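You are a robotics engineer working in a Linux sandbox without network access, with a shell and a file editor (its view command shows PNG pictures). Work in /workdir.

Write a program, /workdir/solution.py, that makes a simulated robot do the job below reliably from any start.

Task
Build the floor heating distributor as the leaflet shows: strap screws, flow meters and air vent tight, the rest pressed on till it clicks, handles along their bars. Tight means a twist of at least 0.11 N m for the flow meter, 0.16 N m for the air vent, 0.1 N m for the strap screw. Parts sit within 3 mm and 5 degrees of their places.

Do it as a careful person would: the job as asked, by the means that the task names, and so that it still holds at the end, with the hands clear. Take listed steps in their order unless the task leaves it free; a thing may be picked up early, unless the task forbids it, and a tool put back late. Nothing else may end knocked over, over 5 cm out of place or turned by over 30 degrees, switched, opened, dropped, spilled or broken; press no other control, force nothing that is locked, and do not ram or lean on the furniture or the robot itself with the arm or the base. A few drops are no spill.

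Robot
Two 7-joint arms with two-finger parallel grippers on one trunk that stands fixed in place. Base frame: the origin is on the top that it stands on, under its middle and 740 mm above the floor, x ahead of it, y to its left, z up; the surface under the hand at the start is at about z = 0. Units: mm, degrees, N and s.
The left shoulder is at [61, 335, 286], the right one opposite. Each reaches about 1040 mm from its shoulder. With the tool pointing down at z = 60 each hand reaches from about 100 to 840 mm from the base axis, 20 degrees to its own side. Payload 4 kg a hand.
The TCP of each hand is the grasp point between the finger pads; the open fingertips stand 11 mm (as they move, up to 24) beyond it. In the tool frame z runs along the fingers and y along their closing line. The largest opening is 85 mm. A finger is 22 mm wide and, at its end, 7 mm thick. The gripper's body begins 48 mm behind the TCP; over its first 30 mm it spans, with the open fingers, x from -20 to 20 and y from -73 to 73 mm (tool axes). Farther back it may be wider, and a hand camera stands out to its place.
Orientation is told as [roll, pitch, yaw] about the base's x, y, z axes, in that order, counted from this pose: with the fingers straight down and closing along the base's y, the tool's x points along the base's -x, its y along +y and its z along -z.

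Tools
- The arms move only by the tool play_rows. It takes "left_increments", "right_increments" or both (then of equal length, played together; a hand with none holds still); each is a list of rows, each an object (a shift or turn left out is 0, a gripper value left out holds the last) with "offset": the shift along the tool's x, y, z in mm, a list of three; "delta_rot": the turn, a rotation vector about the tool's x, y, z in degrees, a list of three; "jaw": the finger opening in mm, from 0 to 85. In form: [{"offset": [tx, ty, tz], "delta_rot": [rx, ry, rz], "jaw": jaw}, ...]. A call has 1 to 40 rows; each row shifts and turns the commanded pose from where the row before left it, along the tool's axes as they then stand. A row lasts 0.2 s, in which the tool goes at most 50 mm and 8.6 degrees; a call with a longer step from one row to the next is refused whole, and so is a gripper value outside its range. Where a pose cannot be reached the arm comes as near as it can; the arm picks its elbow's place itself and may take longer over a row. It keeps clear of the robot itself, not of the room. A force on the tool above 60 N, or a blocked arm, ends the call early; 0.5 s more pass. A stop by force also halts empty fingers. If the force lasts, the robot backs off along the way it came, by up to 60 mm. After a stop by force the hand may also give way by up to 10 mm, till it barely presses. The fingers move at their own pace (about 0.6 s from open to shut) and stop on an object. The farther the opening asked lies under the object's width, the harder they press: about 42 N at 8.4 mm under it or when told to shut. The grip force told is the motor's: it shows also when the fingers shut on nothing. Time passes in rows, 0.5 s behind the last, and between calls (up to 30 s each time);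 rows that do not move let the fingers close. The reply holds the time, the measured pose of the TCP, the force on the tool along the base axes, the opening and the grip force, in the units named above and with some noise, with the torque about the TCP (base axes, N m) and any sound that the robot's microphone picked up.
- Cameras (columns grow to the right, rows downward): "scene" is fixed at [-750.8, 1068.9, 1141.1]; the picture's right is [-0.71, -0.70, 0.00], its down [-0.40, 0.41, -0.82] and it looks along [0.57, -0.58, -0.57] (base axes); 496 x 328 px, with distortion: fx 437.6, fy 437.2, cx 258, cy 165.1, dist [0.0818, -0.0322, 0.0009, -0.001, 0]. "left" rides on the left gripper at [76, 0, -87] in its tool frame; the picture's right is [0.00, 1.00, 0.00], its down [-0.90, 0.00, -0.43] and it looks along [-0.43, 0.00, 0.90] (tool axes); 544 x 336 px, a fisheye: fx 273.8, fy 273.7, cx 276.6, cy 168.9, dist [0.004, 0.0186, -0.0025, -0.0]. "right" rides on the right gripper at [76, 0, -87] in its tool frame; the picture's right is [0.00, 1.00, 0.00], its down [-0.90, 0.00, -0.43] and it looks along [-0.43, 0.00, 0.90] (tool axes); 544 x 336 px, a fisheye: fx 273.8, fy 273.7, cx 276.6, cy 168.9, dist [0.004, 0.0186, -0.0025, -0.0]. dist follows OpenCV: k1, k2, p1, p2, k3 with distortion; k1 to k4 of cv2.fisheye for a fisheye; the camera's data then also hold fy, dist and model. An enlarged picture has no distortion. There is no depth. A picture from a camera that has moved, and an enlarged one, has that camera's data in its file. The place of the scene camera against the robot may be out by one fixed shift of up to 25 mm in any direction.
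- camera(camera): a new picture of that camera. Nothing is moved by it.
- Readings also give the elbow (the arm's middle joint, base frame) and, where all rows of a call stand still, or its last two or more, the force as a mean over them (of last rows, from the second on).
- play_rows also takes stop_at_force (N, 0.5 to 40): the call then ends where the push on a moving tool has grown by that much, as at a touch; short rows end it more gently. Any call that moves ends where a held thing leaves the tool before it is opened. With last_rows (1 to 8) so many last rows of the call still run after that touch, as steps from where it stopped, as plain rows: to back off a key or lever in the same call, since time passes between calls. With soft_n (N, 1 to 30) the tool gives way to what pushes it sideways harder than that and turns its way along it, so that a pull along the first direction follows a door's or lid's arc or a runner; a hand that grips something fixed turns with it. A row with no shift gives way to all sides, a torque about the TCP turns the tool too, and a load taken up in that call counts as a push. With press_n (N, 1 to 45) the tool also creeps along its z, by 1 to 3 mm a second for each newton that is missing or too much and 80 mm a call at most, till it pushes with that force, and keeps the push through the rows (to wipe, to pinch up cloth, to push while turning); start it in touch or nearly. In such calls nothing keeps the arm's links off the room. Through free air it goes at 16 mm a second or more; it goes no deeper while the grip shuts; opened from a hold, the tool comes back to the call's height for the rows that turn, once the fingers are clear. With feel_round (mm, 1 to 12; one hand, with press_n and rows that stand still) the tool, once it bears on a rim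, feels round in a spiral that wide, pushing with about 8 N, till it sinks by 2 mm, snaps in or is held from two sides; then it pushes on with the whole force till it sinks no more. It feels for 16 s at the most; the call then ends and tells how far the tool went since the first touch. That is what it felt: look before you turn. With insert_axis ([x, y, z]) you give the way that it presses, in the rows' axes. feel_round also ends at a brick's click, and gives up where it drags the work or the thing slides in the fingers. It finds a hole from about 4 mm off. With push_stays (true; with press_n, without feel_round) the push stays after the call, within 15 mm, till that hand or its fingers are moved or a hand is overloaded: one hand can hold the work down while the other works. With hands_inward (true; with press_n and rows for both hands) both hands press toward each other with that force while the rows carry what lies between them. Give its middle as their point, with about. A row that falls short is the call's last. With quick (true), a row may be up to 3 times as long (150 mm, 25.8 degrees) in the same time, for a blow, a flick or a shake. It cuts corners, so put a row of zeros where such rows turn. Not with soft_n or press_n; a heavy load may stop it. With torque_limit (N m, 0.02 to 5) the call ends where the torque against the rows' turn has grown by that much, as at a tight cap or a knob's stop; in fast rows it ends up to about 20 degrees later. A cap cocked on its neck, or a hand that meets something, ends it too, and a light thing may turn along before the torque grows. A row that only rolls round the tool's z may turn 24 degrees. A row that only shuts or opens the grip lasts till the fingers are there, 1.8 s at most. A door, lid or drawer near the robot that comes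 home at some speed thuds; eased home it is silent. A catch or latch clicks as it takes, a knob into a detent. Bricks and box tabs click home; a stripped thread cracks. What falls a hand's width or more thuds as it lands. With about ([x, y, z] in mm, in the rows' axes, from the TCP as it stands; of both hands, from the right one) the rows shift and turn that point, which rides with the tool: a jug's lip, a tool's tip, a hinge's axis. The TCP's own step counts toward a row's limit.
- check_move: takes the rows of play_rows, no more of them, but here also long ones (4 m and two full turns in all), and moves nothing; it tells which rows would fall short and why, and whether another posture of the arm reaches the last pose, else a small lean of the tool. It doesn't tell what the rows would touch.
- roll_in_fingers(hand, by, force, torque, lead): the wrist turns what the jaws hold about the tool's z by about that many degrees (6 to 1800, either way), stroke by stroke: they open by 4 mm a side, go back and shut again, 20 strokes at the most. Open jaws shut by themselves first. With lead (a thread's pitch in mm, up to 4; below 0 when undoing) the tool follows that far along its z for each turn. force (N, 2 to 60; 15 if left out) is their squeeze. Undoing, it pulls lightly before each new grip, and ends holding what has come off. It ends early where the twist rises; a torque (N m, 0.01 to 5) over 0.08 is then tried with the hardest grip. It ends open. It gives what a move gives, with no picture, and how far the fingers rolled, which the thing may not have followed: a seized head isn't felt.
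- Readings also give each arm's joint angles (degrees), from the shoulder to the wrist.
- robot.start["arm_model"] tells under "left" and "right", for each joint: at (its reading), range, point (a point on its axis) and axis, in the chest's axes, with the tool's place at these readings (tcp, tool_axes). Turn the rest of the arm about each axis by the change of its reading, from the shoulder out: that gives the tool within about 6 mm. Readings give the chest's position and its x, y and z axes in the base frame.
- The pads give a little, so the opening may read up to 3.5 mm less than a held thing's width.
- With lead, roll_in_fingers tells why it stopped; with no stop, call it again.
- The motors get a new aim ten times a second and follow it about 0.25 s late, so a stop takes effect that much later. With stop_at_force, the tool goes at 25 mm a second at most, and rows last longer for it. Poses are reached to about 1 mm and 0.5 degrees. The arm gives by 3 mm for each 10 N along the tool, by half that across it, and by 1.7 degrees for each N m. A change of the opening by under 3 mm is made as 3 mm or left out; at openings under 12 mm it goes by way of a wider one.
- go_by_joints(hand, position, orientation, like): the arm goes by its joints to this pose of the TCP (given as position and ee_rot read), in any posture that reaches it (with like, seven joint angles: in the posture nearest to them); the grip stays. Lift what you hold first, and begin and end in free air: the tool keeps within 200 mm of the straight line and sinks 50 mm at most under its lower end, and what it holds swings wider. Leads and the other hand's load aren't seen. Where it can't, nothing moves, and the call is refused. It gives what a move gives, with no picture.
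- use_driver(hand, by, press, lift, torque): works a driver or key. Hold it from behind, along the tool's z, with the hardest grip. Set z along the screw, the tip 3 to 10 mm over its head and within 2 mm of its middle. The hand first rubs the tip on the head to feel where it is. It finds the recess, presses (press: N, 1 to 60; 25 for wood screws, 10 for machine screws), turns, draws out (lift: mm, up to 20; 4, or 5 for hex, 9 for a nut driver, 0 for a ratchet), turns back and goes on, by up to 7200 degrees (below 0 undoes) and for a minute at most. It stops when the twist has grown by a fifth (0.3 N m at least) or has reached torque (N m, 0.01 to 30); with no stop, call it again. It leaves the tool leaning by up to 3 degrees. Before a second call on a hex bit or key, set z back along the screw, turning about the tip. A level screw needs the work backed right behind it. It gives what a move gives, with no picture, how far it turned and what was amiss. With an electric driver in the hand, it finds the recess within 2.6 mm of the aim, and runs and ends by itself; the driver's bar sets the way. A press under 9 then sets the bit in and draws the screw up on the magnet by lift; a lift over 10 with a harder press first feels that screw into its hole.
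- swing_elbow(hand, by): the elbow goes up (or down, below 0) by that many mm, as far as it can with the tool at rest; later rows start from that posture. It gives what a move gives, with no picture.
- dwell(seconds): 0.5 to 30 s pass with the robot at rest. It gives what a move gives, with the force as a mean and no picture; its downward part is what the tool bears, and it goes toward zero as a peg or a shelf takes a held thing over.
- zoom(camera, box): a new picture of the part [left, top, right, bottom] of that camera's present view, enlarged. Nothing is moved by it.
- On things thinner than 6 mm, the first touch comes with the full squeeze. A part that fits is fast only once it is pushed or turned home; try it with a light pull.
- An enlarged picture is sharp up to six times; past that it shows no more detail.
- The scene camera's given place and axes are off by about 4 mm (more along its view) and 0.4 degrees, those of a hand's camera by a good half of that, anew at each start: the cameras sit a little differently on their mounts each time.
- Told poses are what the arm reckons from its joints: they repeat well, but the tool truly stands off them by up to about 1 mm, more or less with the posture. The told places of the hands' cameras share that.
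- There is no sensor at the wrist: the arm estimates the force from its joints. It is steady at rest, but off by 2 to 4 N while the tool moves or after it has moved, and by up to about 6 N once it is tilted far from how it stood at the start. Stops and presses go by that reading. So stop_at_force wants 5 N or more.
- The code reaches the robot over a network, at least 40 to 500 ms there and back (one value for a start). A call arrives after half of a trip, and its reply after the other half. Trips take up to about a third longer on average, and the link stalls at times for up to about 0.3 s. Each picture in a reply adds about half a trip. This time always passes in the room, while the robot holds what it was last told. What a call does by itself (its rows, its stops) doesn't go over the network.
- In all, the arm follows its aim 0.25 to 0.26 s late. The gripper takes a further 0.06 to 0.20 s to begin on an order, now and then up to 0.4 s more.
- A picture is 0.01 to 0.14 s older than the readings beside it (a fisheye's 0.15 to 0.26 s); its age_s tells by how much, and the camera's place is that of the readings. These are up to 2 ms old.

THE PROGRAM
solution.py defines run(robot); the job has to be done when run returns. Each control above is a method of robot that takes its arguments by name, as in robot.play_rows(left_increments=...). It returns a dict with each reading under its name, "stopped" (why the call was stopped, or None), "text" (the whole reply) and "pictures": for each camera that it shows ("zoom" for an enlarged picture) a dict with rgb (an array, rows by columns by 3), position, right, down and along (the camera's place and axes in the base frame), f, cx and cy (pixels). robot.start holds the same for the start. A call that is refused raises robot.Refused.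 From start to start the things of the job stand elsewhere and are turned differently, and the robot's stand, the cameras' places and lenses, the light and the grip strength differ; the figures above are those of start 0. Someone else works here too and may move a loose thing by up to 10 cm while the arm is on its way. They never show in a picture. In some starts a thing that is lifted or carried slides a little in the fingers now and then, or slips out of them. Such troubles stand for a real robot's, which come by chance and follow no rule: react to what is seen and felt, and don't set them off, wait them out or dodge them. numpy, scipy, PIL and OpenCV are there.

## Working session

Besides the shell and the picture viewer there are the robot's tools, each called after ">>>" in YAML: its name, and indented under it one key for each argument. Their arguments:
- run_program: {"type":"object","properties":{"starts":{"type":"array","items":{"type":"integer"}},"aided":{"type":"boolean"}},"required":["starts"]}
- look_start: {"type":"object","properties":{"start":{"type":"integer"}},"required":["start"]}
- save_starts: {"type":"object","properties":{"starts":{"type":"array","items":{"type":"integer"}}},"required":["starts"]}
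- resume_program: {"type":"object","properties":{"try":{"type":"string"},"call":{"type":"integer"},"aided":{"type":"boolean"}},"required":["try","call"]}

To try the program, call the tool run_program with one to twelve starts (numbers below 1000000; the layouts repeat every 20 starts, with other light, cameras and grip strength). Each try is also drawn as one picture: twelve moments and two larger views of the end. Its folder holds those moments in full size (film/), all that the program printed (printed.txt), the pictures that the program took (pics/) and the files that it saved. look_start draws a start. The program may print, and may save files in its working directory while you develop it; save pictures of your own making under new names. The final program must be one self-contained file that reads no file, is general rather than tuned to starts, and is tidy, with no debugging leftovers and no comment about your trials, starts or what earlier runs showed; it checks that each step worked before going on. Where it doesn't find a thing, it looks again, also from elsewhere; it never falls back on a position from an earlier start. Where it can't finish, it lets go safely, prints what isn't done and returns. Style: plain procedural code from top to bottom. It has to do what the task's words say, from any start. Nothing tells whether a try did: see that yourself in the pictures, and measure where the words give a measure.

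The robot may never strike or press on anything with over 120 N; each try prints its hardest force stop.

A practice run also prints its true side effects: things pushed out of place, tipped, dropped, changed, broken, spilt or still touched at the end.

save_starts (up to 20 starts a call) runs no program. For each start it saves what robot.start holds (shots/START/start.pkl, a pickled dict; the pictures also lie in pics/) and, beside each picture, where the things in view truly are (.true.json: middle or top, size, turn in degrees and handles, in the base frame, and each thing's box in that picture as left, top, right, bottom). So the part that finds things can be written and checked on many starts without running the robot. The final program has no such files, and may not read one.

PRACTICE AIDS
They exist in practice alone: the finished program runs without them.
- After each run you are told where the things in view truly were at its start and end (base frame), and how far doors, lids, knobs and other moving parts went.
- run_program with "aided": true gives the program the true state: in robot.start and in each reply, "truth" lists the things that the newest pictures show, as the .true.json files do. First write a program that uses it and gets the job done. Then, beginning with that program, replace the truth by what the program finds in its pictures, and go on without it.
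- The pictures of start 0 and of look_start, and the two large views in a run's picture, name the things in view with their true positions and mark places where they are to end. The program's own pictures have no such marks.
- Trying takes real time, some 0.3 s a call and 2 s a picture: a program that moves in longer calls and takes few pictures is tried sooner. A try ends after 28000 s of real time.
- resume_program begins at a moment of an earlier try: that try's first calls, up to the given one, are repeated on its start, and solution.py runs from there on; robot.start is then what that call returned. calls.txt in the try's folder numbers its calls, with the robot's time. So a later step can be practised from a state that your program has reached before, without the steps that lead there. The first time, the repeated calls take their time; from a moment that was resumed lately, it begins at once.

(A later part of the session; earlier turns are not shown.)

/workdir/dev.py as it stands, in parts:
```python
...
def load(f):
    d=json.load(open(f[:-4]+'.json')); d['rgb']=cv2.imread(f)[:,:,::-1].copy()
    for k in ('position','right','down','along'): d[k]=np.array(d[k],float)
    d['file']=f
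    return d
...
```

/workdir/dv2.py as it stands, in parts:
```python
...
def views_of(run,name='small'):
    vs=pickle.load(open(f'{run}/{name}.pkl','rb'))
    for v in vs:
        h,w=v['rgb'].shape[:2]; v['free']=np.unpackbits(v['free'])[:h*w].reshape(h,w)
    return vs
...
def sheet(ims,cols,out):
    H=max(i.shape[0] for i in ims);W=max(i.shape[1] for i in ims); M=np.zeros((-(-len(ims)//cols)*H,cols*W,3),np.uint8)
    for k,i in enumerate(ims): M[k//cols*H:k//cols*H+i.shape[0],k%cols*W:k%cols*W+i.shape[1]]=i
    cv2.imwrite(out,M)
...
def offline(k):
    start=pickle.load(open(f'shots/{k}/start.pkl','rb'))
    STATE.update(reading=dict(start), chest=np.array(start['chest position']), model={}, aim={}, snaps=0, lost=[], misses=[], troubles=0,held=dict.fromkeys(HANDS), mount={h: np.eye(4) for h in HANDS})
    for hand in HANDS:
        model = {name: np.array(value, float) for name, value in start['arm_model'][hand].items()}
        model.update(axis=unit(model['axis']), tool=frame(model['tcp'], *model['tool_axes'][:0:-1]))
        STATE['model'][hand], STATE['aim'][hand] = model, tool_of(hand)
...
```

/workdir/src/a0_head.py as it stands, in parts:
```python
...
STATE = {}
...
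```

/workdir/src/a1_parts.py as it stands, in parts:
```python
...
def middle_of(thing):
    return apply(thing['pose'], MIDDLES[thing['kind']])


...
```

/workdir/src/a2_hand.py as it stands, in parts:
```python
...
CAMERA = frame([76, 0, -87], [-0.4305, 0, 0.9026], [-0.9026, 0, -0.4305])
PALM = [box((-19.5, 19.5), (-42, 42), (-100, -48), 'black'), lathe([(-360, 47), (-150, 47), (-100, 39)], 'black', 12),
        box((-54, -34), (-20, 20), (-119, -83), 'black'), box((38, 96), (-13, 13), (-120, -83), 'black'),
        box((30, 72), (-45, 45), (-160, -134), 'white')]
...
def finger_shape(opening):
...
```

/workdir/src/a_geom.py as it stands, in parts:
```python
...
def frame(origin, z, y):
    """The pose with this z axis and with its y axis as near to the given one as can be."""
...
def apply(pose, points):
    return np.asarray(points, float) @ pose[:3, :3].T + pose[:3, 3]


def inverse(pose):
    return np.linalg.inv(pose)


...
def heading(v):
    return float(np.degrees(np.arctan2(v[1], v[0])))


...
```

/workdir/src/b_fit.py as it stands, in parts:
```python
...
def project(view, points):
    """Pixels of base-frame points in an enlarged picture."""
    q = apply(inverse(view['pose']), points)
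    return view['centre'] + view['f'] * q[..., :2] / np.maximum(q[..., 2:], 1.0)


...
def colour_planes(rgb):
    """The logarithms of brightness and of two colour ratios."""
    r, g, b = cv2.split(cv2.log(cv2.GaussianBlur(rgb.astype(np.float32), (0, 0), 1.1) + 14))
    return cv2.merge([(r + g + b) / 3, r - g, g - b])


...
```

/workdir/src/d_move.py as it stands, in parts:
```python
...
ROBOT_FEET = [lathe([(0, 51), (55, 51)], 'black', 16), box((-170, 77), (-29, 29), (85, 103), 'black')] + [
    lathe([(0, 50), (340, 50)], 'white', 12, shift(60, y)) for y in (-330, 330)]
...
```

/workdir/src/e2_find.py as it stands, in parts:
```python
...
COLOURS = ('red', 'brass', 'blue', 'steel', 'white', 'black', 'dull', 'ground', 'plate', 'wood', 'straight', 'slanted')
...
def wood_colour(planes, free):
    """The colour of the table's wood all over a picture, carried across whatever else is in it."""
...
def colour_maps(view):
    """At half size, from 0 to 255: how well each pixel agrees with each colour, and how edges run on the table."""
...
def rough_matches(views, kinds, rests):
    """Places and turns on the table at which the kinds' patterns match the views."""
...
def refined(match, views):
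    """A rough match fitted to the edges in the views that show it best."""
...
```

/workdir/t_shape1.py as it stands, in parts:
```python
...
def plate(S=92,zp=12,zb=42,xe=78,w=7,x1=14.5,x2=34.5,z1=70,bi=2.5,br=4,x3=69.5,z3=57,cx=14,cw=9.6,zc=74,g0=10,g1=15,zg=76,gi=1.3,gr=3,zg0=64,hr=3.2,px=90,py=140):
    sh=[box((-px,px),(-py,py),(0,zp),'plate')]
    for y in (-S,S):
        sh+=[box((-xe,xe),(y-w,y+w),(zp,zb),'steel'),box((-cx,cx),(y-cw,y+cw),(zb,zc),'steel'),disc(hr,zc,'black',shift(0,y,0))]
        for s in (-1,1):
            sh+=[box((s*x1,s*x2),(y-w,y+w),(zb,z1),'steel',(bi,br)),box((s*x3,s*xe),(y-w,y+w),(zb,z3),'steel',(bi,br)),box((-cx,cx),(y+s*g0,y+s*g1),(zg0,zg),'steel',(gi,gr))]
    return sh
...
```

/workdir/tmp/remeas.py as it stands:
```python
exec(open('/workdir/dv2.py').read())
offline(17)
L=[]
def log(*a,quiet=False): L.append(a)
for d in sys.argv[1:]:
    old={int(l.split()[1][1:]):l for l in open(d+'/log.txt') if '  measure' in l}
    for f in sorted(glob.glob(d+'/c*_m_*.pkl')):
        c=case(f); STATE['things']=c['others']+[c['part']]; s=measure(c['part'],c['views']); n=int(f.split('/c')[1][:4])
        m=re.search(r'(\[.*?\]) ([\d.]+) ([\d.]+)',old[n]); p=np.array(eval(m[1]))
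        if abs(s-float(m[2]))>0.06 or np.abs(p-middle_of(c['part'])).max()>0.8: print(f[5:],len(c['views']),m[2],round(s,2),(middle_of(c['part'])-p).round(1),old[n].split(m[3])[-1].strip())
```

```bash
cd /workdir; cat src/a0_head.py src/a1_parts.py src/b_fit.py; for d in runs/03[89]_* runs/040_*; do echo -n "$d "; grep -E ' cal ' $d/log.txt | awk '{print $(NF-3),$(NF-2),$(NF-1),$NF}' | tr '\n' ';'; grep -o 'plate\[[^ ]*' $d/log.txt | head -1; done
```

```text
"""Builds the floor heating distributor of the leaflet with two arms.

The parts are found by laying their known shapes on the hand cameras' pictures. Each is picked up, handed over to
the other hand where it has to be turned upright, set on its seat, and pressed or screwed home.
"""
import functools
import itertools

import cv2
import numpy as np
import scipy.fft
from scipy.sparse.csgraph import dijkstra
from scipy.spatial import ConvexHull, cKDTree
from scipy.spatial.transform import Rotation

X, Y, Z = np.eye(3)
HANDS = ('left', 'right')
SIDE = {'left': 1, 'right': -1}
OTHER = {'left': 'right', 'right': 'left'}
UPPER_ARM, FOREARM, WRIST = 421.0, 314.5, 309.5
STATE = {}


class Trouble(Exception):
    """A step did not work out."""


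# ---------------------------------------------------------------- the parts, each in its own frame (z up as fitted)

def plate_shape():
    shape = [box((-95, 95), (-170, 170), (0, 12), 'plate')]
    for y in (-92, 92):
        shape += [box((-78, 78), (y - 8, y + 8), (12, 42), 'steel'), disc(2.9, 74.6, 'black', shift(0, y, 0)),
                  box((-14, 14), (y - 9.4, y + 9.4), (42, 74.6), 'steel')]
        for s in (-1, 1):
            shape += [box((s * 14, s * 34.3), (y - 8, y + 8), (42, 70.4), 'steel', (2.8, 3.3)),
                      box((s * 69.6, s * 78), (y - 8, y + 8), (42, 57.4), 'steel', (2.8, 3.3)),
                      box((-14, 14), (y + s * 9.6, y + s * 15.6), (66, 77.9), 'steel', (1.7, 2.1))]
    return shape


def bar_shape(label, port):
    """The origin is in the middle of the section at the middle port; the ball valve is toward -x."""
    section = [(sy * y, sz * z) for sy in (-1, 1) for sz in (-1, 1) for y, z in ((17, 15), (16, 16))]
    level = turn(Y, 90) @ turn(Z, 30)
    shape = [piece([(x, y, z) for x in (-121, 145) for y, z in section], 'steel'),
             lathe([(16, 6.7), (24.8, 6.7), (26, 5.5)], 'brass', at=shift(128)),
             lathe([(0, 9), (25, 9)], 'steel', at=shift(-142)),
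             box((-145.8, -138.2), (-3.8, 3.8), (25, 31.2), 'brass', (1.2, 1.8)),
             lathe([(-130, 19), (-121, 19)], 'brass', 6, level), lathe([(-154, 16), (-130, 16)], 'steel', at=level),
             lathe([(-164, 19), (-154, 19)], 'steel', 6, level)]
    for s in (-1, 1):
        shape += [box((s * 79.8, s * 82.8), (-20, 20), (-19.4, 14.5), 'steel'),
                  box((-72, 72), (s * 16.8, s * 17.1), (-4, 4), label)]
    for x in (-50, 0, 50):
        shape += [lathe(port, 'brass', at=shift(x)), lathe([(-39.2, 10.4), (-16, 10.4)], 'brass', at=shift(x))]
    return shape


def handle_shape(colour):
    wing = ((8.9, 3.3), (26.5, 8.4), (26.5, 21), (15, 21), (8.9, 14))
    return [box((-8.9, 8.9), (-8.9, 8.9), (0, 14), colour)] + [
        piece([(s * x, y, z) for x, z in wing for y in (-3, 3)], colour) for s in (-1, 1)]


SHAPES = {
    'plate': plate_shape(),
    'flow bar': bar_shape('red', [(16, 6), (25.3, 6), (26.5, 4.8)]),
    'return bar': bar_shape('blue', [(16, 14.7), (23.8, 14.7), (25, 13.5)]),
    'strap': [box((-9, 9), (-73, 73), (10.7, 14.9), 'steel'), disc(3.35, 14.9, 'any')] + [
        box((-9, 9), (s * 69.7, s * 73), (0, 10.7), 'steel') for s in (-1, 1)],
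    'screw': [lathe([(0, 2.2), (1, 2.9), (16, 2.9)], 'dull'), lathe([(16, 5.4), (19, 5.4), (20, 4.3)], 'steel'),
              disc(3.15, 20, 'any')],
    'flow meter': [lathe([(0, 12.7), (12.2, 12.7)], 'brass', 6, turn(Z, 30)),
                   lathe([(12.2, 10), (24, 10), (27, 7.6)], 'black'), lathe([(27, 7.5), (58, 7.5), (61, 5)], 'white'),
                   lathe([(51, 7.6), (54, 7.6)], 'red')],
    'lock ring': [lathe([(0, 14.6), (15, 14.6)], 'red'), disc(11.2, 15, 'any'), disc(11.2, 0, 'any')],
    'actuator': [lathe([(0, 19), (11, 19)], 'steel'), lathe([(11, 20), (42.7, 20), (48, 17)], 'white'),
                 lathe([(48, 11), (52, 11)], 'blue')],
    'thermometer': [lathe([(0, 12.5), (12, 12.5)], 'black'), lathe([(12, 20), (26.5, 20)], 'steel'),
                    disc(18.7, 26.5, 'white')],
    'air vent': [lathe([(0, 14), (12, 14)], 'brass', 6, turn(Z, 30)), lathe([(12, 16), (43, 16), (47, 13.2)], 'brass'),
                 lathe([(47, 3.5), (53, 3.5)], 'brass')],
    'cap': [lathe([(0, 6.9), (14, 6.9)], 'black')],
    'red handle': handle_shape('red'),
    'blue handle': handle_shape('blue'),
    'leaflet': [piece([(x, y, z) for x, z in ((0, 0), (151, 266), (160, 266), (160, 0)) for y in (-210, 210)], 'steel')],
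    'cradle': [box((-102, 102), (-20, 20), (0, 5), 'wood')] + [
        box((s * 88, s * 102), (-21, 21), (0, 29), 'wood') for s in (-1, 1)],
    'block': [box((-14, 14), (-45, 45), (0, 16), 'wood')] + [disc(2.8, 16, 'any', shift(0, y)) for y in (-25, 25)],
    'driver': [lathe([(0, 11), (4, 15), (14, 16)], 'brass'), lathe([(14, 16), (76, 15)], 'black'),
               lathe([(76, 13), (96, 13), (102, 7)], 'brass'), lathe([(102, 3), (204, 3)], 'steel')],
    'unseen': [box((-100, 800), (-800, 800), (0, 90), 'any'), box((490, 800), (-420, 420), (0, 280), 'any')],
}

# How each thing can rest, the usual way first: its turn from upright, and the turn about the vertical after which
# it looks the same.
ON_ITS_SIDE, UPRIGHT = (turn(Y, 90), 360), (np.eye(4), 0)
BAR_RESTS = [(turn(X, roll), 360) for roll in (0, 90, -90, 64, -64, 180)]
HANDLE_RESTS = [(np.eye(4), 180), (turn(X, 180), 180), (turn(X, 90), 360)]
RESTS = {
    'plate': [(np.eye(4), 180)], 'block': [(np.eye(4), 180)], 'driver': [(turn(Y, 92), 360)],
    'flow bar': BAR_RESTS, 'return bar': BAR_RESTS, 'red handle': HANDLE_RESTS, 'blue handle': HANDLE_RESTS,
    'strap': [(np.eye(4), 180), (turn(Y, 180), 180), ON_ITS_SIDE],
    'screw': [(turn(Y, 79), 360), (turn(Y, 180), 0)],
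    'flow meter': [(turn(Y, 96), 360), UPRIGHT],
    'lock ring': [UPRIGHT, (turn(Y, 90), 180)],
    'actuator': [ON_ITS_SIDE, UPRIGHT, (turn(Y, 180), 0)],
    'thermometer': [UPRIGHT, (turn(Y, 180), 0), ON_ITS_SIDE, (turn(Y, 58), 360)],
    'air vent': [ON_ITS_SIDE, UPRIGHT],
    'cap': [UPRIGHT, (turn(Y, 90), 180)],
}
COUNTS = {'flow bar': 1, 'return bar': 1, 'strap': 2, 'screw': 2, 'flow meter': 3, 'lock ring': 3, 'actuator': 3,
          'thermometer': 1, 'air vent': 1, 'cap': 1, 'red handle': 1, 'blue handle': 1}
SPINS = {**dict.fromkeys(COUNTS, 15), 'flow bar': 360, 'return bar': 360, 'strap': 180, 'red handle': 180,
         'blue handle': 180}
SKINS = {kind: skin(SHAPES[kind], 4) for kind in COUNTS}
MIDDLES = {kind: (corners_of(shape).min(0) + corners_of(shape).max(0)) / 2 for kind, shape in SHAPES.items()}
LENGTHS = {kind: np.ptp(corners_of(shape), axis=0).max() for kind, shape in SHAPES.items()}


def middle_of(thing):
    return apply(thing['pose'], MIDDLES[thing['kind']])


def rested(kind, turned, x=0.0, y=0.0, ground=0.0):
    """The pose of a thing that is turned so, has its middle over (x, y) and rests on the ground."""
    pose = turned @ shift(*-MIDDLES[kind])
    return shift(x, y, ground - apply(pose, corners_of(SHAPES[kind]))[:, 2].min()) @ pose


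def resting_up(kind, wish, rests=None):
    """Of the directions in a thing that can point up in its first few rests, the one nearest to a wished one."""
    ups = [turn(Z, spin)[:3, :3] @ turned[2, :3]
           for turned, _ in RESTS[kind][:rests] for spin in range(0, 360, SPINS[kind])]
    return max(ups, key=lambda up: up @ wish)


def tipped(a, b, most=180):
    """The least turn that takes one direction to another, or at most that many degrees toward it."""
    return turn(unit(np.cross(a, b)), min(angle_between(a, b), most))


# ---------------------------------------------------------------- pictures and fitting shapes to them

def project(view, points):
    """Pixels of base-frame points in an enlarged picture."""
    q = apply(inverse(view['pose']), points)
    return view['centre'] + view['f'] * q[..., :2] / np.maximum(q[..., 2:], 1.0)


def on_plane(view, pixels, z):
    """Where the rays through these pixels meet the level z."""
    rays = np.c_[(np.atleast_2d(pixels) - view['centre']) / view['f'], np.ones(len(np.atleast_2d(pixels)))]
    rays = rays @ view['pose'][:3, :3].T
    eye = view['pose'][:3, 3]
    return eye + rays * ((z - eye[2]) / np.minimum(rays[:, 2], -0.05))[:, None]


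def sample(image, pixels):
    """The image's values at pixels of any array shape."""
    count = pixels.size // 2
    grid = np.resize(pixels.astype(np.float32), (count // 512 + 1, 512, 2))
    values = cv2.remap(image, grid, None, cv2.INTER_LINEAR).reshape(-1, *image.shape[2:])
    return values[:count].reshape(pixels.shape[:-1] + image.shape[2:])


def colour_planes(rgb):
    """The logarithms of brightness and of two colour ratios."""
    r, g, b = cv2.split(cv2.log(cv2.GaussianBlur(rgb.astype(np.float32), (0, 0), 1.1) + 14))
    return cv2.merge([(r + g + b) / 3, r - g, g - b])


def plane_gradients(rgb):
    """Gradients along a picture's two axes; colour counts more than shade."""
    planes = colour_planes(rgb) * np.float32([1, 1.8, 1.8])
    return [cv2.Sobel(planes, -1, dx, 1 - dx, scale=0.125) for dx in (1, 0)]


def remembered(work):
    """Keeps what is worked out from a view, though only for the last few pictures, to spare memory."""
    kept = []

    def fetch(view):
        if not any(view['rgb'] is rgb for rgb, _ in kept):
            kept[:] = kept[-2:] + [(view['rgb'], work(view))]
        return next(value for rgb, value in kept if view['rgb'] is rgb)
    return fetch


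@remembered
def gradients(view):
    return plane_gradients(view['rgb'])


def in_sight(view, points):
    """Which of the points neither the robot nor the view's screens hide."""
    seen = sample(view['free'], project(view, points)) > 0
    for screen, place in view.get('screens', ()):
        seen &= ~hidden(screen, apply(inverse(place), points), apply(inverse(place), view['pose'][:3, 3]))
    return seen


def edge_search(view, shape, pose, reach, count):
    """For points on the shape's outline: the picture's strongest edges across it, within reach (mm)."""
    eye = apply(inverse(pose), view['pose'][:3, 3])
    corners = corners_of(shape)
    scale = view['f'] / np.linalg.norm(corners.mean(0) - eye)
    points, way = outline(shape, eye, max(2.5 / scale, np.ptp(corners, axis=0).sum() * 4 / count))
    points, way = apply(pose, points), way @ pose[:3, :3].T
    pixels = project(view, points)
    tangent = project(view, points + 0.1 * way) - pixels
    free = in_sight(view, points) & (np.linalg.norm(tangent, axis=1) > 0.02 * scale)
    points, pixels, tangent = points[free], pixels[free], unit(tangent[free])
    normal = tangent[:, ::-1] * [1, -1]
    steps = np.arange(-int(reach * scale) - 3, int(reach * scale) + 4)
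    line = pixels[:, None] + steps[:, None] * normal[:, None]
    gx, gy = (sample(g, line) for g in gradients(view))
    across = np.linalg.norm(gx * normal[:, None, :1] + gy * normal[:, None, 1:], axis=2)
    along = np.linalg.norm(gx * tangent[:, None, :1] + gy * tangent[:, None, 1:], axis=2)
    before, here, after = across[:, :-2], across[:, 1:-1], across[:, 2:]
    power = np.maximum(here - 1.5 * along[:, 1:-1], 0) * (here >= before) * (here > after)
    offset = steps[1:-1] + 0.5 * (before - after) / np.minimum(before - 2 * here + after, -1e-6)
    best = np.argsort(-power, axis=1)[:, :5]
    power, offset = np.take_along_axis(power, best, 1), np.take_along_axis(offset, best, 1)
    return {'points': points, 'pixels': pixels, 'normal': normal, 'scale': scale,
            'offset': np.clip(offset, steps[0], steps[-1]), 'strength': power ** 2 / (power ** 2 + 0.035 ** 2)}


def twisted(pivot, twist):
    """The base-frame motion that shifts by twist[:3] and turns by twist[3:] (degrees) in the pivot's frame."""
    return pivot @ shift(*twist[:3]) @ turn(twist[3:], 1) @ inverse(pivot)


def solve_edges(found, slopes, reach, stiffness, strain=0.0):
    """The change of the unknowns that lays most outline points on edges, sought with a narrowing window.

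    Springs of the given stiffness, stretched by strain already, hold the unknowns back."""
    offset = np.concatenate([f['offset'] / f['scale'] for f in found])
    strength = np.concatenate([f['strength'] for f in found])
    pixel = np.concatenate([np.full(len(f['offset']), 1 / f['scale']) for f in found])
    slopes = np.concatenate(slopes)
    change = np.zeros(slopes.shape[1])
    for width in reach * np.geomspace(0.6, 0.15, 9):
        miss = offset - (slopes @ change)[:, None]
        pull = strength * np.exp(-0.5 * (miss / np.maximum(width, 0.8 * pixel)[:, None]) ** 2)
        pull /= pull.sum(1, keepdims=True) + 0.25
        normal_matrix = slopes.T @ (slopes * pull.sum(1)[:, None]) + np.diag(stiffness)
        change += np.linalg.solve(normal_matrix, slopes.T @ (pull * miss).sum(1) - stiffness * (strain + change))
    return change


def edge_slopes(view, found, motions):
    """How far (mm) each small motion carries the outline points across their edges."""
    return np.stack([((project(view, apply(m, found['points'])) - found['pixels']) * found['normal']).sum(1)
                     for m in motions], axis=1) / found['scale']


def edge_score(found):
    """The share of outline points that lie on an edge."""
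    hits = [(f['strength'] * (np.abs(f['offset']) < max(1.6, 0.45 * f['scale']))).max(1, initial=0) for f in found]
    return np.concatenate(hits).sum() / max(sum(map(len, hits)), 20)


def fit(views, shape, pose, free, reaches=(4, 2, 1), axes=np.eye(4), count=400, spread=(4, 14)):
    """Moves a shape till its outline lies on the views' edges; returns its pose and the score.

    free lists what may change: 0 to 2 are shifts along, 3 to 5 turns about the given axes. spread tells
    how far the pose is likely to be off, in mm and in degrees; a view's slack, how far the view itself is."""
    slacks = np.repeat([view.get('slack', 0.001) for view in views], 2)
    stiffness = np.r_[np.where(np.array(free) < 3, *spread), slacks] ** -2.0
    strain = np.zeros(len(stiffness))

    def search_all(reach):
        return [edge_search(view, shape, shift(*view['pose'][:3, :2] @ aside) @ pose, reach, count)
                for view, aside in zip(views, strain[len(free):].reshape(-1, 2))]

    for reach in reaches:
        pivot = shift(*apply(pose, corners_of(shape).mean(0)))
        pivot[:3, :3] = axes[:3, :3]
        motions = [twisted(pivot, 0.1 * np.eye(6)[k]) for k in free]
        found = search_all(reach)
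        slopes = [np.c_[10 * edge_slopes(view, f, motions), np.kron(own, f['normal'])]
                  for view, f, own in zip(views, found, np.eye(len(views)))]
        change = solve_edges(found, slopes, reach, stiffness, strain)
        pose, strain = twisted(pivot, change[:len(free)] @ np.eye(6)[list(free)]) @ pose, strain + change
    return pose, edge_score(search_all(0.6))
runs/038_start1 0.6 [320.0, 161.5, 0.0];0.59 [320.1, 160.7, 0.0];plate[320,161,40]0.65
runs/038_start10 0.62 [319.5, -41.1, 0.0];0.55 [320.9, -41.3, 0.0];plate[321,-41,40]0.56
runs/038_start13 0.6 [318.5, -40.1, 0.0];0.64 [319.0, -40.2, 0.0];plate[319,-40,40]0.59
runs/038_start14 0.64 [320.3, -140.6, -0.0];0.64 [320.5, -141.0, -0.0];plate[321,-141,40]0.53
runs/038_start3 0.65 [319.8, 62.0, 0.0];0.59 [319.1, 60.5, 0.0];plate[319,60,40]0.62
runs/038_start6 0.59 [320.2, 159.9, 0.0];0.64 [320.5, 160.2, 0.0];plate[321,160,40]0.69
runs/038_start7 0.6 [321.4, -140.2, 0.0];0.6 [321.0, -139.5, 0.0];plate[321,-140,40]0.62
runs/038_start8 0.62 [321.0, -140.0, 0.0];0.66 [320.5, -139.6, 0.0];plate[320,-140,40]0.69
runs/039_start11 0.63 [321.0, -140.2, 0.0];0.56 [320.2, -140.5, 0.0];plate[320,-141,40]0.65
runs/039_start12 0.62 [322.0, -139.6, -0.0];0.64 [320.7, -139.0, -0.0];plate[321,-139,40]0.65
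runs/039_start13 0.61 [318.6, -40.1, 0.0];0.64 [319.1, -40.3, 0.0];plate[319,-40,40]0.58
runs/039_start14 0.64 [320.3, -140.6, -0.0];0.67 [320.6, -141.1, -0.0];plate[321,-141,40]0.54
runs/039_start15 0.63 [320.7, 160.3, 0.0];0.57 [320.7, 160.2, 0.0];plate[321,160,40]0.65
runs/039_start16 0.61 [320.4, 60.1, -0.0];0.63 [320.7, 59.7, -0.0];plate[321,60,40]0.62
runs/039_start17 0.61 [319.7, 60.5, 0.0];0.6 [320.3, 60.6, 0.0];plate[320,61,40]0.55
runs/039_start18 0.63 [319.5, -39.6, 0.0];0.6 [319.8, -39.7, 0.0];plate[320,-40,40]0.52
runs/039_start6 0.58 [320.1, 159.8, 0.0];0.63 [320.5, 160.3, 0.0];plate[320,160,40]0.69
runs/039_start7 0.6 [321.4, -140.3, 0.0];0.61 [321.0, -139.6, 0.0];plate[321,-140,40]0.62
runs/040_start400 0.28 [319.2, -224.0, 0.0];0.33 [319.3, -224.2, 0.0];plate[319,-224,40]0.37
runs/040_start401 0.6 [320.5, 159.6, 0.0];0.59 [320.2, 159.6, 0.0];plate[320,160,40]0.63
runs/040_start402 0.61 [319.5, 60.7, -0.0];0.63 [319.3, 60.4, -0.0];plate[319,60,40]0.57
runs/040_start403 0.58 [319.9, 59.8, 0.0];0.61 [319.9, 60.2, 0.0];plate[320,60,40]0.53
runs/040_start404 0.57 [319.4, 159.8, 0.0];0.6 [319.3, 160.1, 0.0];plate[319,160,40]0.64
runs/040_start405 0.58 [319.6, -139.9, 0.0];0.59 [319.6, -139.6, 0.0];plate[320,-140,40]0.50
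runs/040_start408 0.64 [319.7, -139.6, 0.0];0.6 [321.3, -139.1, 0.0];plate[321,-139,40]0.67
runs/040_start409 0.52 [318.6, -140.4, 0.0];0.6 [319.2, -139.4, 0.0];plate[319,-139,40]0.65
runs/040_start410 0.6 [320.7, -39.5, 0.0];0.64 [319.8, -40.4, 0.0];plate[320,-40,40]0.62
runs/040_start415 0.59 [320.1, 160.6, 0.0];0.61 [319.9, 160.4, 0.0];plate[320,160,40]0.71
runs/040_start417 0.65 [320.3, 59.9, 0.0];0.6 [320.3, 59.8, 0.0];plate[320,60,40]0.61
runs/040_start419 0.65 [320.9, 10.7, -0.0];0.59 [321.0, 11.5, -0.0];plate[321,12,40]0.57
```

```bash
cd /workdir; cat dv2.py; cat devlog.py; ls shots | tr '\n' ' '
```

```text
import pickle,glob,re,os,sys,time,json
os.chdir('/workdir')
for f in ['src/a0_head.py','src/a_geom.py','src/a1_parts.py','src/a2_hand.py']+sorted(glob.glob('src/[b-z]*.py')): exec(compile(open(f).read(),f,'exec'))
def views_of(run,name='small'):
    vs=pickle.load(open(f'{run}/{name}.pkl','rb'))
    for v in vs:
        h,w=v['rgb'].shape[:2]; v['free']=np.unpackbits(v['free'])[:h*w].reshape(h,w)
    return vs
def photo_mosaic(vs,z=10,s=1.0,box=(-70,760,-790,790)):
    xs=np.arange(box[1],box[0],-1/s); ys=np.arange(box[3],box[2],-1/s); P=np.dstack([*np.meshgrid(xs,ys,indexing='ij'),np.full((len(xs),len(ys)),z)])
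    out=np.zeros(P.shape,np.uint8); best=np.full(P.shape[:2],1e9)
    for v in vs:
        u=project(v,P).astype(np.float32); c=on_plane(v,[272,272],z)[0]
        d=np.abs(P[...,:2]-c[:2]).max(2)+1e3*(cv2.remap(v['free'],u,None,1)<0.99); m=d<best
        out[m]=cv2.remap(v['rgb'],u,None,1)[m]; best[m]=d[m]
    return out[:,:,::-1].copy()
def overlay(view,items,s=1,gain=1.1,colour=(0,255,0)):
    im=cv2.resize(np.clip(view['rgb'][:,:,::-1]*gain,0,255).astype(np.uint8),None,fx=s,fy=s)
    for shape,pose in items:
        eye=apply(inverse(pose),view['pose'][:3,3]); sc=view['f']/np.linalg.norm(eye)
        P,_=outline(shape,eye,3/sc/s)
        for u in project(view,apply(pose,P)):
            x,y=((u+0.5)*s-0.5).round().astype(int)
            if 0<=x<im.shape[1] and 0<=y<im.shape[0]: im[y,x]=colour
    return im
def sheet(ims,cols,out):
    H=max(i.shape[0] for i in ims);W=max(i.shape[1] for i in ims); M=np.zeros((-(-len(ims)//cols)*H,cols*W,3),np.uint8)
    for k,i in enumerate(ims): M[k//cols*H:k//cols*H+i.shape[0],k%cols*W:k%cols*W+i.shape[1]]=i
    cv2.imwrite(out,M)
RUNS={int(d.split('start')[1])%20:d for d in sorted(glob.glob('runs/03[123]_start*')) if os.path.exists(d+'/small.pkl')}
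NAMES={'bracket strap':'strap','valve actuator':'actuator','red valve handle':'red handle','blue valve handle':'blue handle','strap screw':'screw'}
def truth_of(k):
    out=[]
    for f in glob.glob(f'shots/{k}/pics/*.true.json'):
        for t in json.load(open(f))['things']:
            kind=NAMES.get(t['name'],t['name'])
            if kind not in SHAPES or any(o[0]==kind and np.linalg.norm(np.subtract(o[2]['centre'],t['centre']))<3 for o in out): continue
            c=corners_of(SHAPES[kind]); mid=(c.min(0)+c.max(0))/2
            if 'bar' in kind: mid=np.array([-9.3,0,-3]); R=turn(Z,t['yaw'])@turn(X,t['tilt'])
            else: R=turn(Z,t['yaw'])@turn(Y,t['tilt'])
            out.append((kind,shift(*t['centre'])@R@shift(*-mid),t))
    return out
def log(*a,quiet=False): print(*a)
def draw(*a): pass
def offline(k):
    start=pickle.load(open(f'shots/{k}/start.pkl','rb'))
    STATE.update(reading=dict(start), chest=np.array(start['chest position']), model={}, aim={}, snaps=0, lost=[], misses=[], troubles=0,held=dict.fromkeys(HANDS), mount={h: np.eye(4) for h in HANDS})
    for hand in HANDS:
        model = {name: np.array(value, float) for name, value in start['arm_model'][hand].items()}
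        model.update(axis=unit(model['axis']), tool=frame(model['tcp'], *model['tool_axes'][:0:-1]))
        STATE['model'][hand], STATE['aim'][hand] = model, tool_of(hand)
def inject(hand): return None
def keep_case(*a,**k): pass
def off_truth(p): return ''
def change_of(part, pose, tool):
    return str((inverse(tool)[:3, :3] @ apply(pose - part['pose'], MIDDLES[part['kind']])).round(1).tolist()) + str(rotvec(inverse(tool) @ pose @ inverse(part['pose']) @ tool).round(1).tolist())
def case(f):
    c=pickle.load(open(f,'rb'))
    for v in c['views']:
        v['rgb']=cv2.imdecode(v.pop('jpg'),1); h,w=v['rgb'].shape[:2]; v['free']=np.unpackbits(v['free'])[:h*w].reshape(h,w)
    return c


import pickle, time, os
_N = [0, 0]
_LOG = open('log.txt', 'a') if __name__ != '__main__' else None
def log(*a, quiet=False):
    line = '%.0f #%d ' % (STATE['reading']['time'], _N[0]) + ' '.join(str(x.tolist() if isinstance(x, np.ndarray) else x) for x in a)
    if a[0] == 'end': line += ' cpu %.0f rss %.0f' % (time.process_time(), __import__('resource').getrusage(0).ru_maxrss / 1024)
    if _LOG: _LOG.write(line + '\n'); _LOG.flush()
    else: print(line)
def log_call(control, arguments, reply):
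    _N[0] += 1
    extra = [l for l in reply['text'].splitlines() if not l.startswith(('time', 'left_', 'right_', 'chest')) and 'joints allow' not in l]
    extra = [l.replace('the force on the tool changed by as much as was asked', 'touch').split('; the commanded pose')[0] for l in extra]
    if control == 'roll_in_fingers' and 'fingers rolled' not in reply: log('KEYS', list(reply))
    if control != 'zoom' and (extra or reply['stopped']): log('    >', control, {k: v for k, v in arguments.items() if 'incr' not in k and k not in ('like', 'insert_axis')}, ' | '.join(extra)[:300])
def keep_views(name, views):
    if KEEP: pickle.dump([{**{k: v for k, v in w.items() if k not in ('maps', 'free')}, 'free': np.packbits(w['free'] > 0.5)} for w in views if w], open(name + '.pkl', 'wb'))
def draw(name, view, items):
    im = view['rgb'][:, :, ::-1].copy()
    for t in items:
        eye = apply(inverse(t['pose']), view['pose'][:3, 3]); sc = view['f'] / np.linalg.norm(eye)
        P, _ = outline(SHAPES[t['kind']], eye, 3 / sc)
        u = project(view, apply(t['pose'], P)).round().astype(int); u = u[((u >= 0) & (u < im.shape[1::-1])).all(1)]
        im[u[:, 1], u[:, 0]] = (0, 255, 0)
    _N[1] += 1
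    cv2.imwrite('d%04d_%03d_%s.jpg' % (_N[0], _N[1], name.replace(' ', '_')), im, [1, 92])
def packed(w):
    return {**{k: v for k, v in w.items() if k not in ('maps', 'free', 'screens', 'rgb')}, 'free': np.packbits(w['free'] > 0.5), 'jpg': cv2.imencode('.jpg', w['rgb'], [1, 98, cv2.IMWRITE_JPEG_SAMPLING_FACTOR, cv2.IMWRITE_JPEG_SAMPLING_FACTOR_444])[1]}
def plain(t): return {k: v for k, v in t.items() if k in ('kind', 'pose', 'grasp', 'width')}
def keep_case(name, views, part, **more):
    if KEEP: pickle.dump({'views': [packed(w) for w in views], 'part': plain(part), 'others': [plain(t) for t in standing(but=part)], 'tools': {h: tool_of(h) for h in HANDS}, **more}, open('c%04d_%s_%s.pkl' % (_N[0], name, part['kind'].replace(' ', '_')), 'wb'))
NAMES = {'bracket strap': 'strap', 'valve actuator': 'actuator', 'red valve handle': 'red handle', 'blue valve handle': 'blue handle', 'strap screw': 'screw'}
def off_truth(part):
    mid = apply(part['pose'], [-9.3, 0, -3]) if 'bar' in part['kind'] else middle_of(part)
    tr = STATE['reading'].get('truth') or []; tr = tr.get('things', []) if isinstance(tr, dict) else tr
    ts = [t for t in tr if NAMES.get(t['name'], t['name']) == part['kind']]
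    if not ts: return ''
    t = min(ts, key=lambda t: np.linalg.norm(mid - t['centre']))
    if np.linalg.norm(mid - t['centre']) > 60: return ''
    return 'ERR %s tilt %.0f/%d' % ((mid - t['centre']).round().astype(int).tolist(), angle_between(part['pose'][:3, 2], Z), t['tilt'])
def change_of(part, pose, tool):
    return str((inverse(tool)[:3, :3] @ apply(pose - part['pose'], MIDDLES[part['kind']])).round(1).tolist()) + str(rotvec(inverse(tool) @ pose @ inverse(part['pose']) @ tool).round(1).tolist())
KEEP = True
def inject(hand): return None
0 1 10 11 12 13 14 15 16 17 18 19 2 3 4 5 6 7 8 9 
```

```bash
cd /workdir; cat > tmp/plate.py <<'E'
from dv2 import *
import sys
def zoom_views(run,n=2):
    vs=[]
    for f in sorted(glob.glob(run+'/pics/*_zoom.png'))[:n]:
        j=json.load(open(f[:-4]+'.json')); rgb=cv2.imread(f)[:,:,::-1].copy()
        told=frame(j['position'],j['along'],j['down'])
        free=np.ones(rgb.shape[:2],np.uint8)
        v={'told':told,'pose':told,'f':j['f'],'centre':np.array([j['cx'],j['cy']]),'rgb':rgb}
        # gripper mask
        mask=np.zeros(rgb.shape[:2],np.uint8); tool=told@inverse(CAMERA)
        for c in [apply(tool,p['corners']) for p in finger_shape(85)+PALM]+[p['corners'] for p in ROBOT_FEET]:
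            if apply(inverse(told),c)[:,2].min()>5: cv2.fillConvexPoly(mask,cv2.convexHull(project(v,c).round().astype(np.int32)),1)
        mask[[0,-1]]=mask[:,[0,-1]]=1
        v['free']=1-cv2.dilate(mask,np.ones((7,7),np.uint8)); vs.append(v)
    return vs
if __name__=='__main__':
  offline(0)
  for run in sys.argv[1:]:
    STATE['things']=[]
    vs=zoom_views(run)
    ms=rough_matches(vs,['plate'],None)
    print(run)
    for m in ms:
        r=refined(m,vs); print('  ',middle_of(m).round(),round(heading(m['pose'][:3,0])),round(m['score'],2),'->',middle_of(r).round(),round(heading(r['pose'][:3,0])),round(r['score'],2))
E
PYTHONPATH=. python tmp/plate.py runs/040_start400 runs/040_start405 runs/039_start18
```

```text
Traceback (most recent call last):
  File "/workdir/tmp/plate.py", line 1, in <module>
    from dv2 import *
  File "/workdir/dv2.py", line 3, in <module>
    for f in ['src/a0_head.py','src/a_geom.py','src/a1_parts.py','src/a2_hand.py']+sorted(glob.glob('src/[b-z]*.py')): exec(compile(open(f).read(),f,'exec'))
                                                                                                                       ~~~~^^^^^^^^^^^^^^^^^^^^^^^^^^^^^^^^^^
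  File "src/a0_head.py", line 9, in <module>
    import cv2
ModuleNotFoundError: No module named 'cv2'
```

```bash
cd /workdir; echo $PYTHONPATH; head -5 tmp/remeas.py; PYTHONPATH=.:$PYTHONPATH python tmp/plate.py runs/040_start400 runs/040_start405 runs/039_start18
```

```text
exec(open('/workdir/dv2.py').read())
offline(17)
L=[]
def log(*a,quiet=False): L.append(a)
for d in sys.argv[1:]:
runs/040_start400
   [316. -40.  40.] 0 0.56 -> [319. -40.  40.] 1 0.36
   [ 316. -224.   40.] 0 0.45 -> [ 317. -223.   40.] 0 0.37
runs/040_start405
   [ 320. -136.   40.] 0 0.7 -> [ 318. -136.   40.] 2 0.5
   [320. -44.  40.] 0 0.47 -> [315. -45.  40.] 0 0.23
   [320.   0.  40.] 0 0.45 -> [315.   3.  40.] 0 0.27
runs/039_start18
   [320. -40.  40.] 0 0.74 -> [320. -37.  40.] 0 0.52
   [268. -40.  40.] 0 0.52 -> [271. -36.  40.] 0 0.31
   [ 320. -224.   40.] 0 0.46 -> [ 320. -224.   40.] 0 0.34
   [320. 144.  40.] 0 0.45 -> [319. 146.  40.] 0 0.31
```

```bash
cd /workdir; cat > tmp/cm.py <<'E'
exec(open('/workdir/tmp/plate.py').read().split("if __name__")[0])
offline(0)
run=sys.argv[1]
vs=zoom_views(run)+[v for v in views_of(run,'small') if v['hand']=='left'][:2]
ims=[]
for v in vs:
    pl=colour_planes(v['rgb']); w=wood_colour(pl,v['free'])
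    print(np.median(pl[v['free']>0],axis=0).round(2),np.median(w.reshape(-1,3),axis=0).round(2), v['rgb'][v['free']>0].mean(0).round(), (v['rgb'][...,0]>250).mean().round(2))
    m=colour_maps(v); ims.append(cv2.resize(v['rgb'][:,:,::-1],m.shape[1::-1]))
    for c in ('red','brass','steel','plate','wood'): ims.append(np.dstack([m[...,COLOURS.index(c)]]*3))
sheet(ims,6,'tmp/cm.png')
E
python tmp/cm.py runs/040_start400
```

```text
[4.81 0.42 0.38] [4.79 0.19 0.29] [168. 108.  73.] 0.01
[4.72 0.24 0.28] [4.71 0.24 0.31] [126.  99.  75.] 0.0
[4.83 0.42 0.4 ] [4.8  0.19 0.29] [175. 115.  76.] 0.05
[4.68 0.42 0.31] [4.69 0.19 0.29] [161. 109.  79.] 0.1
```

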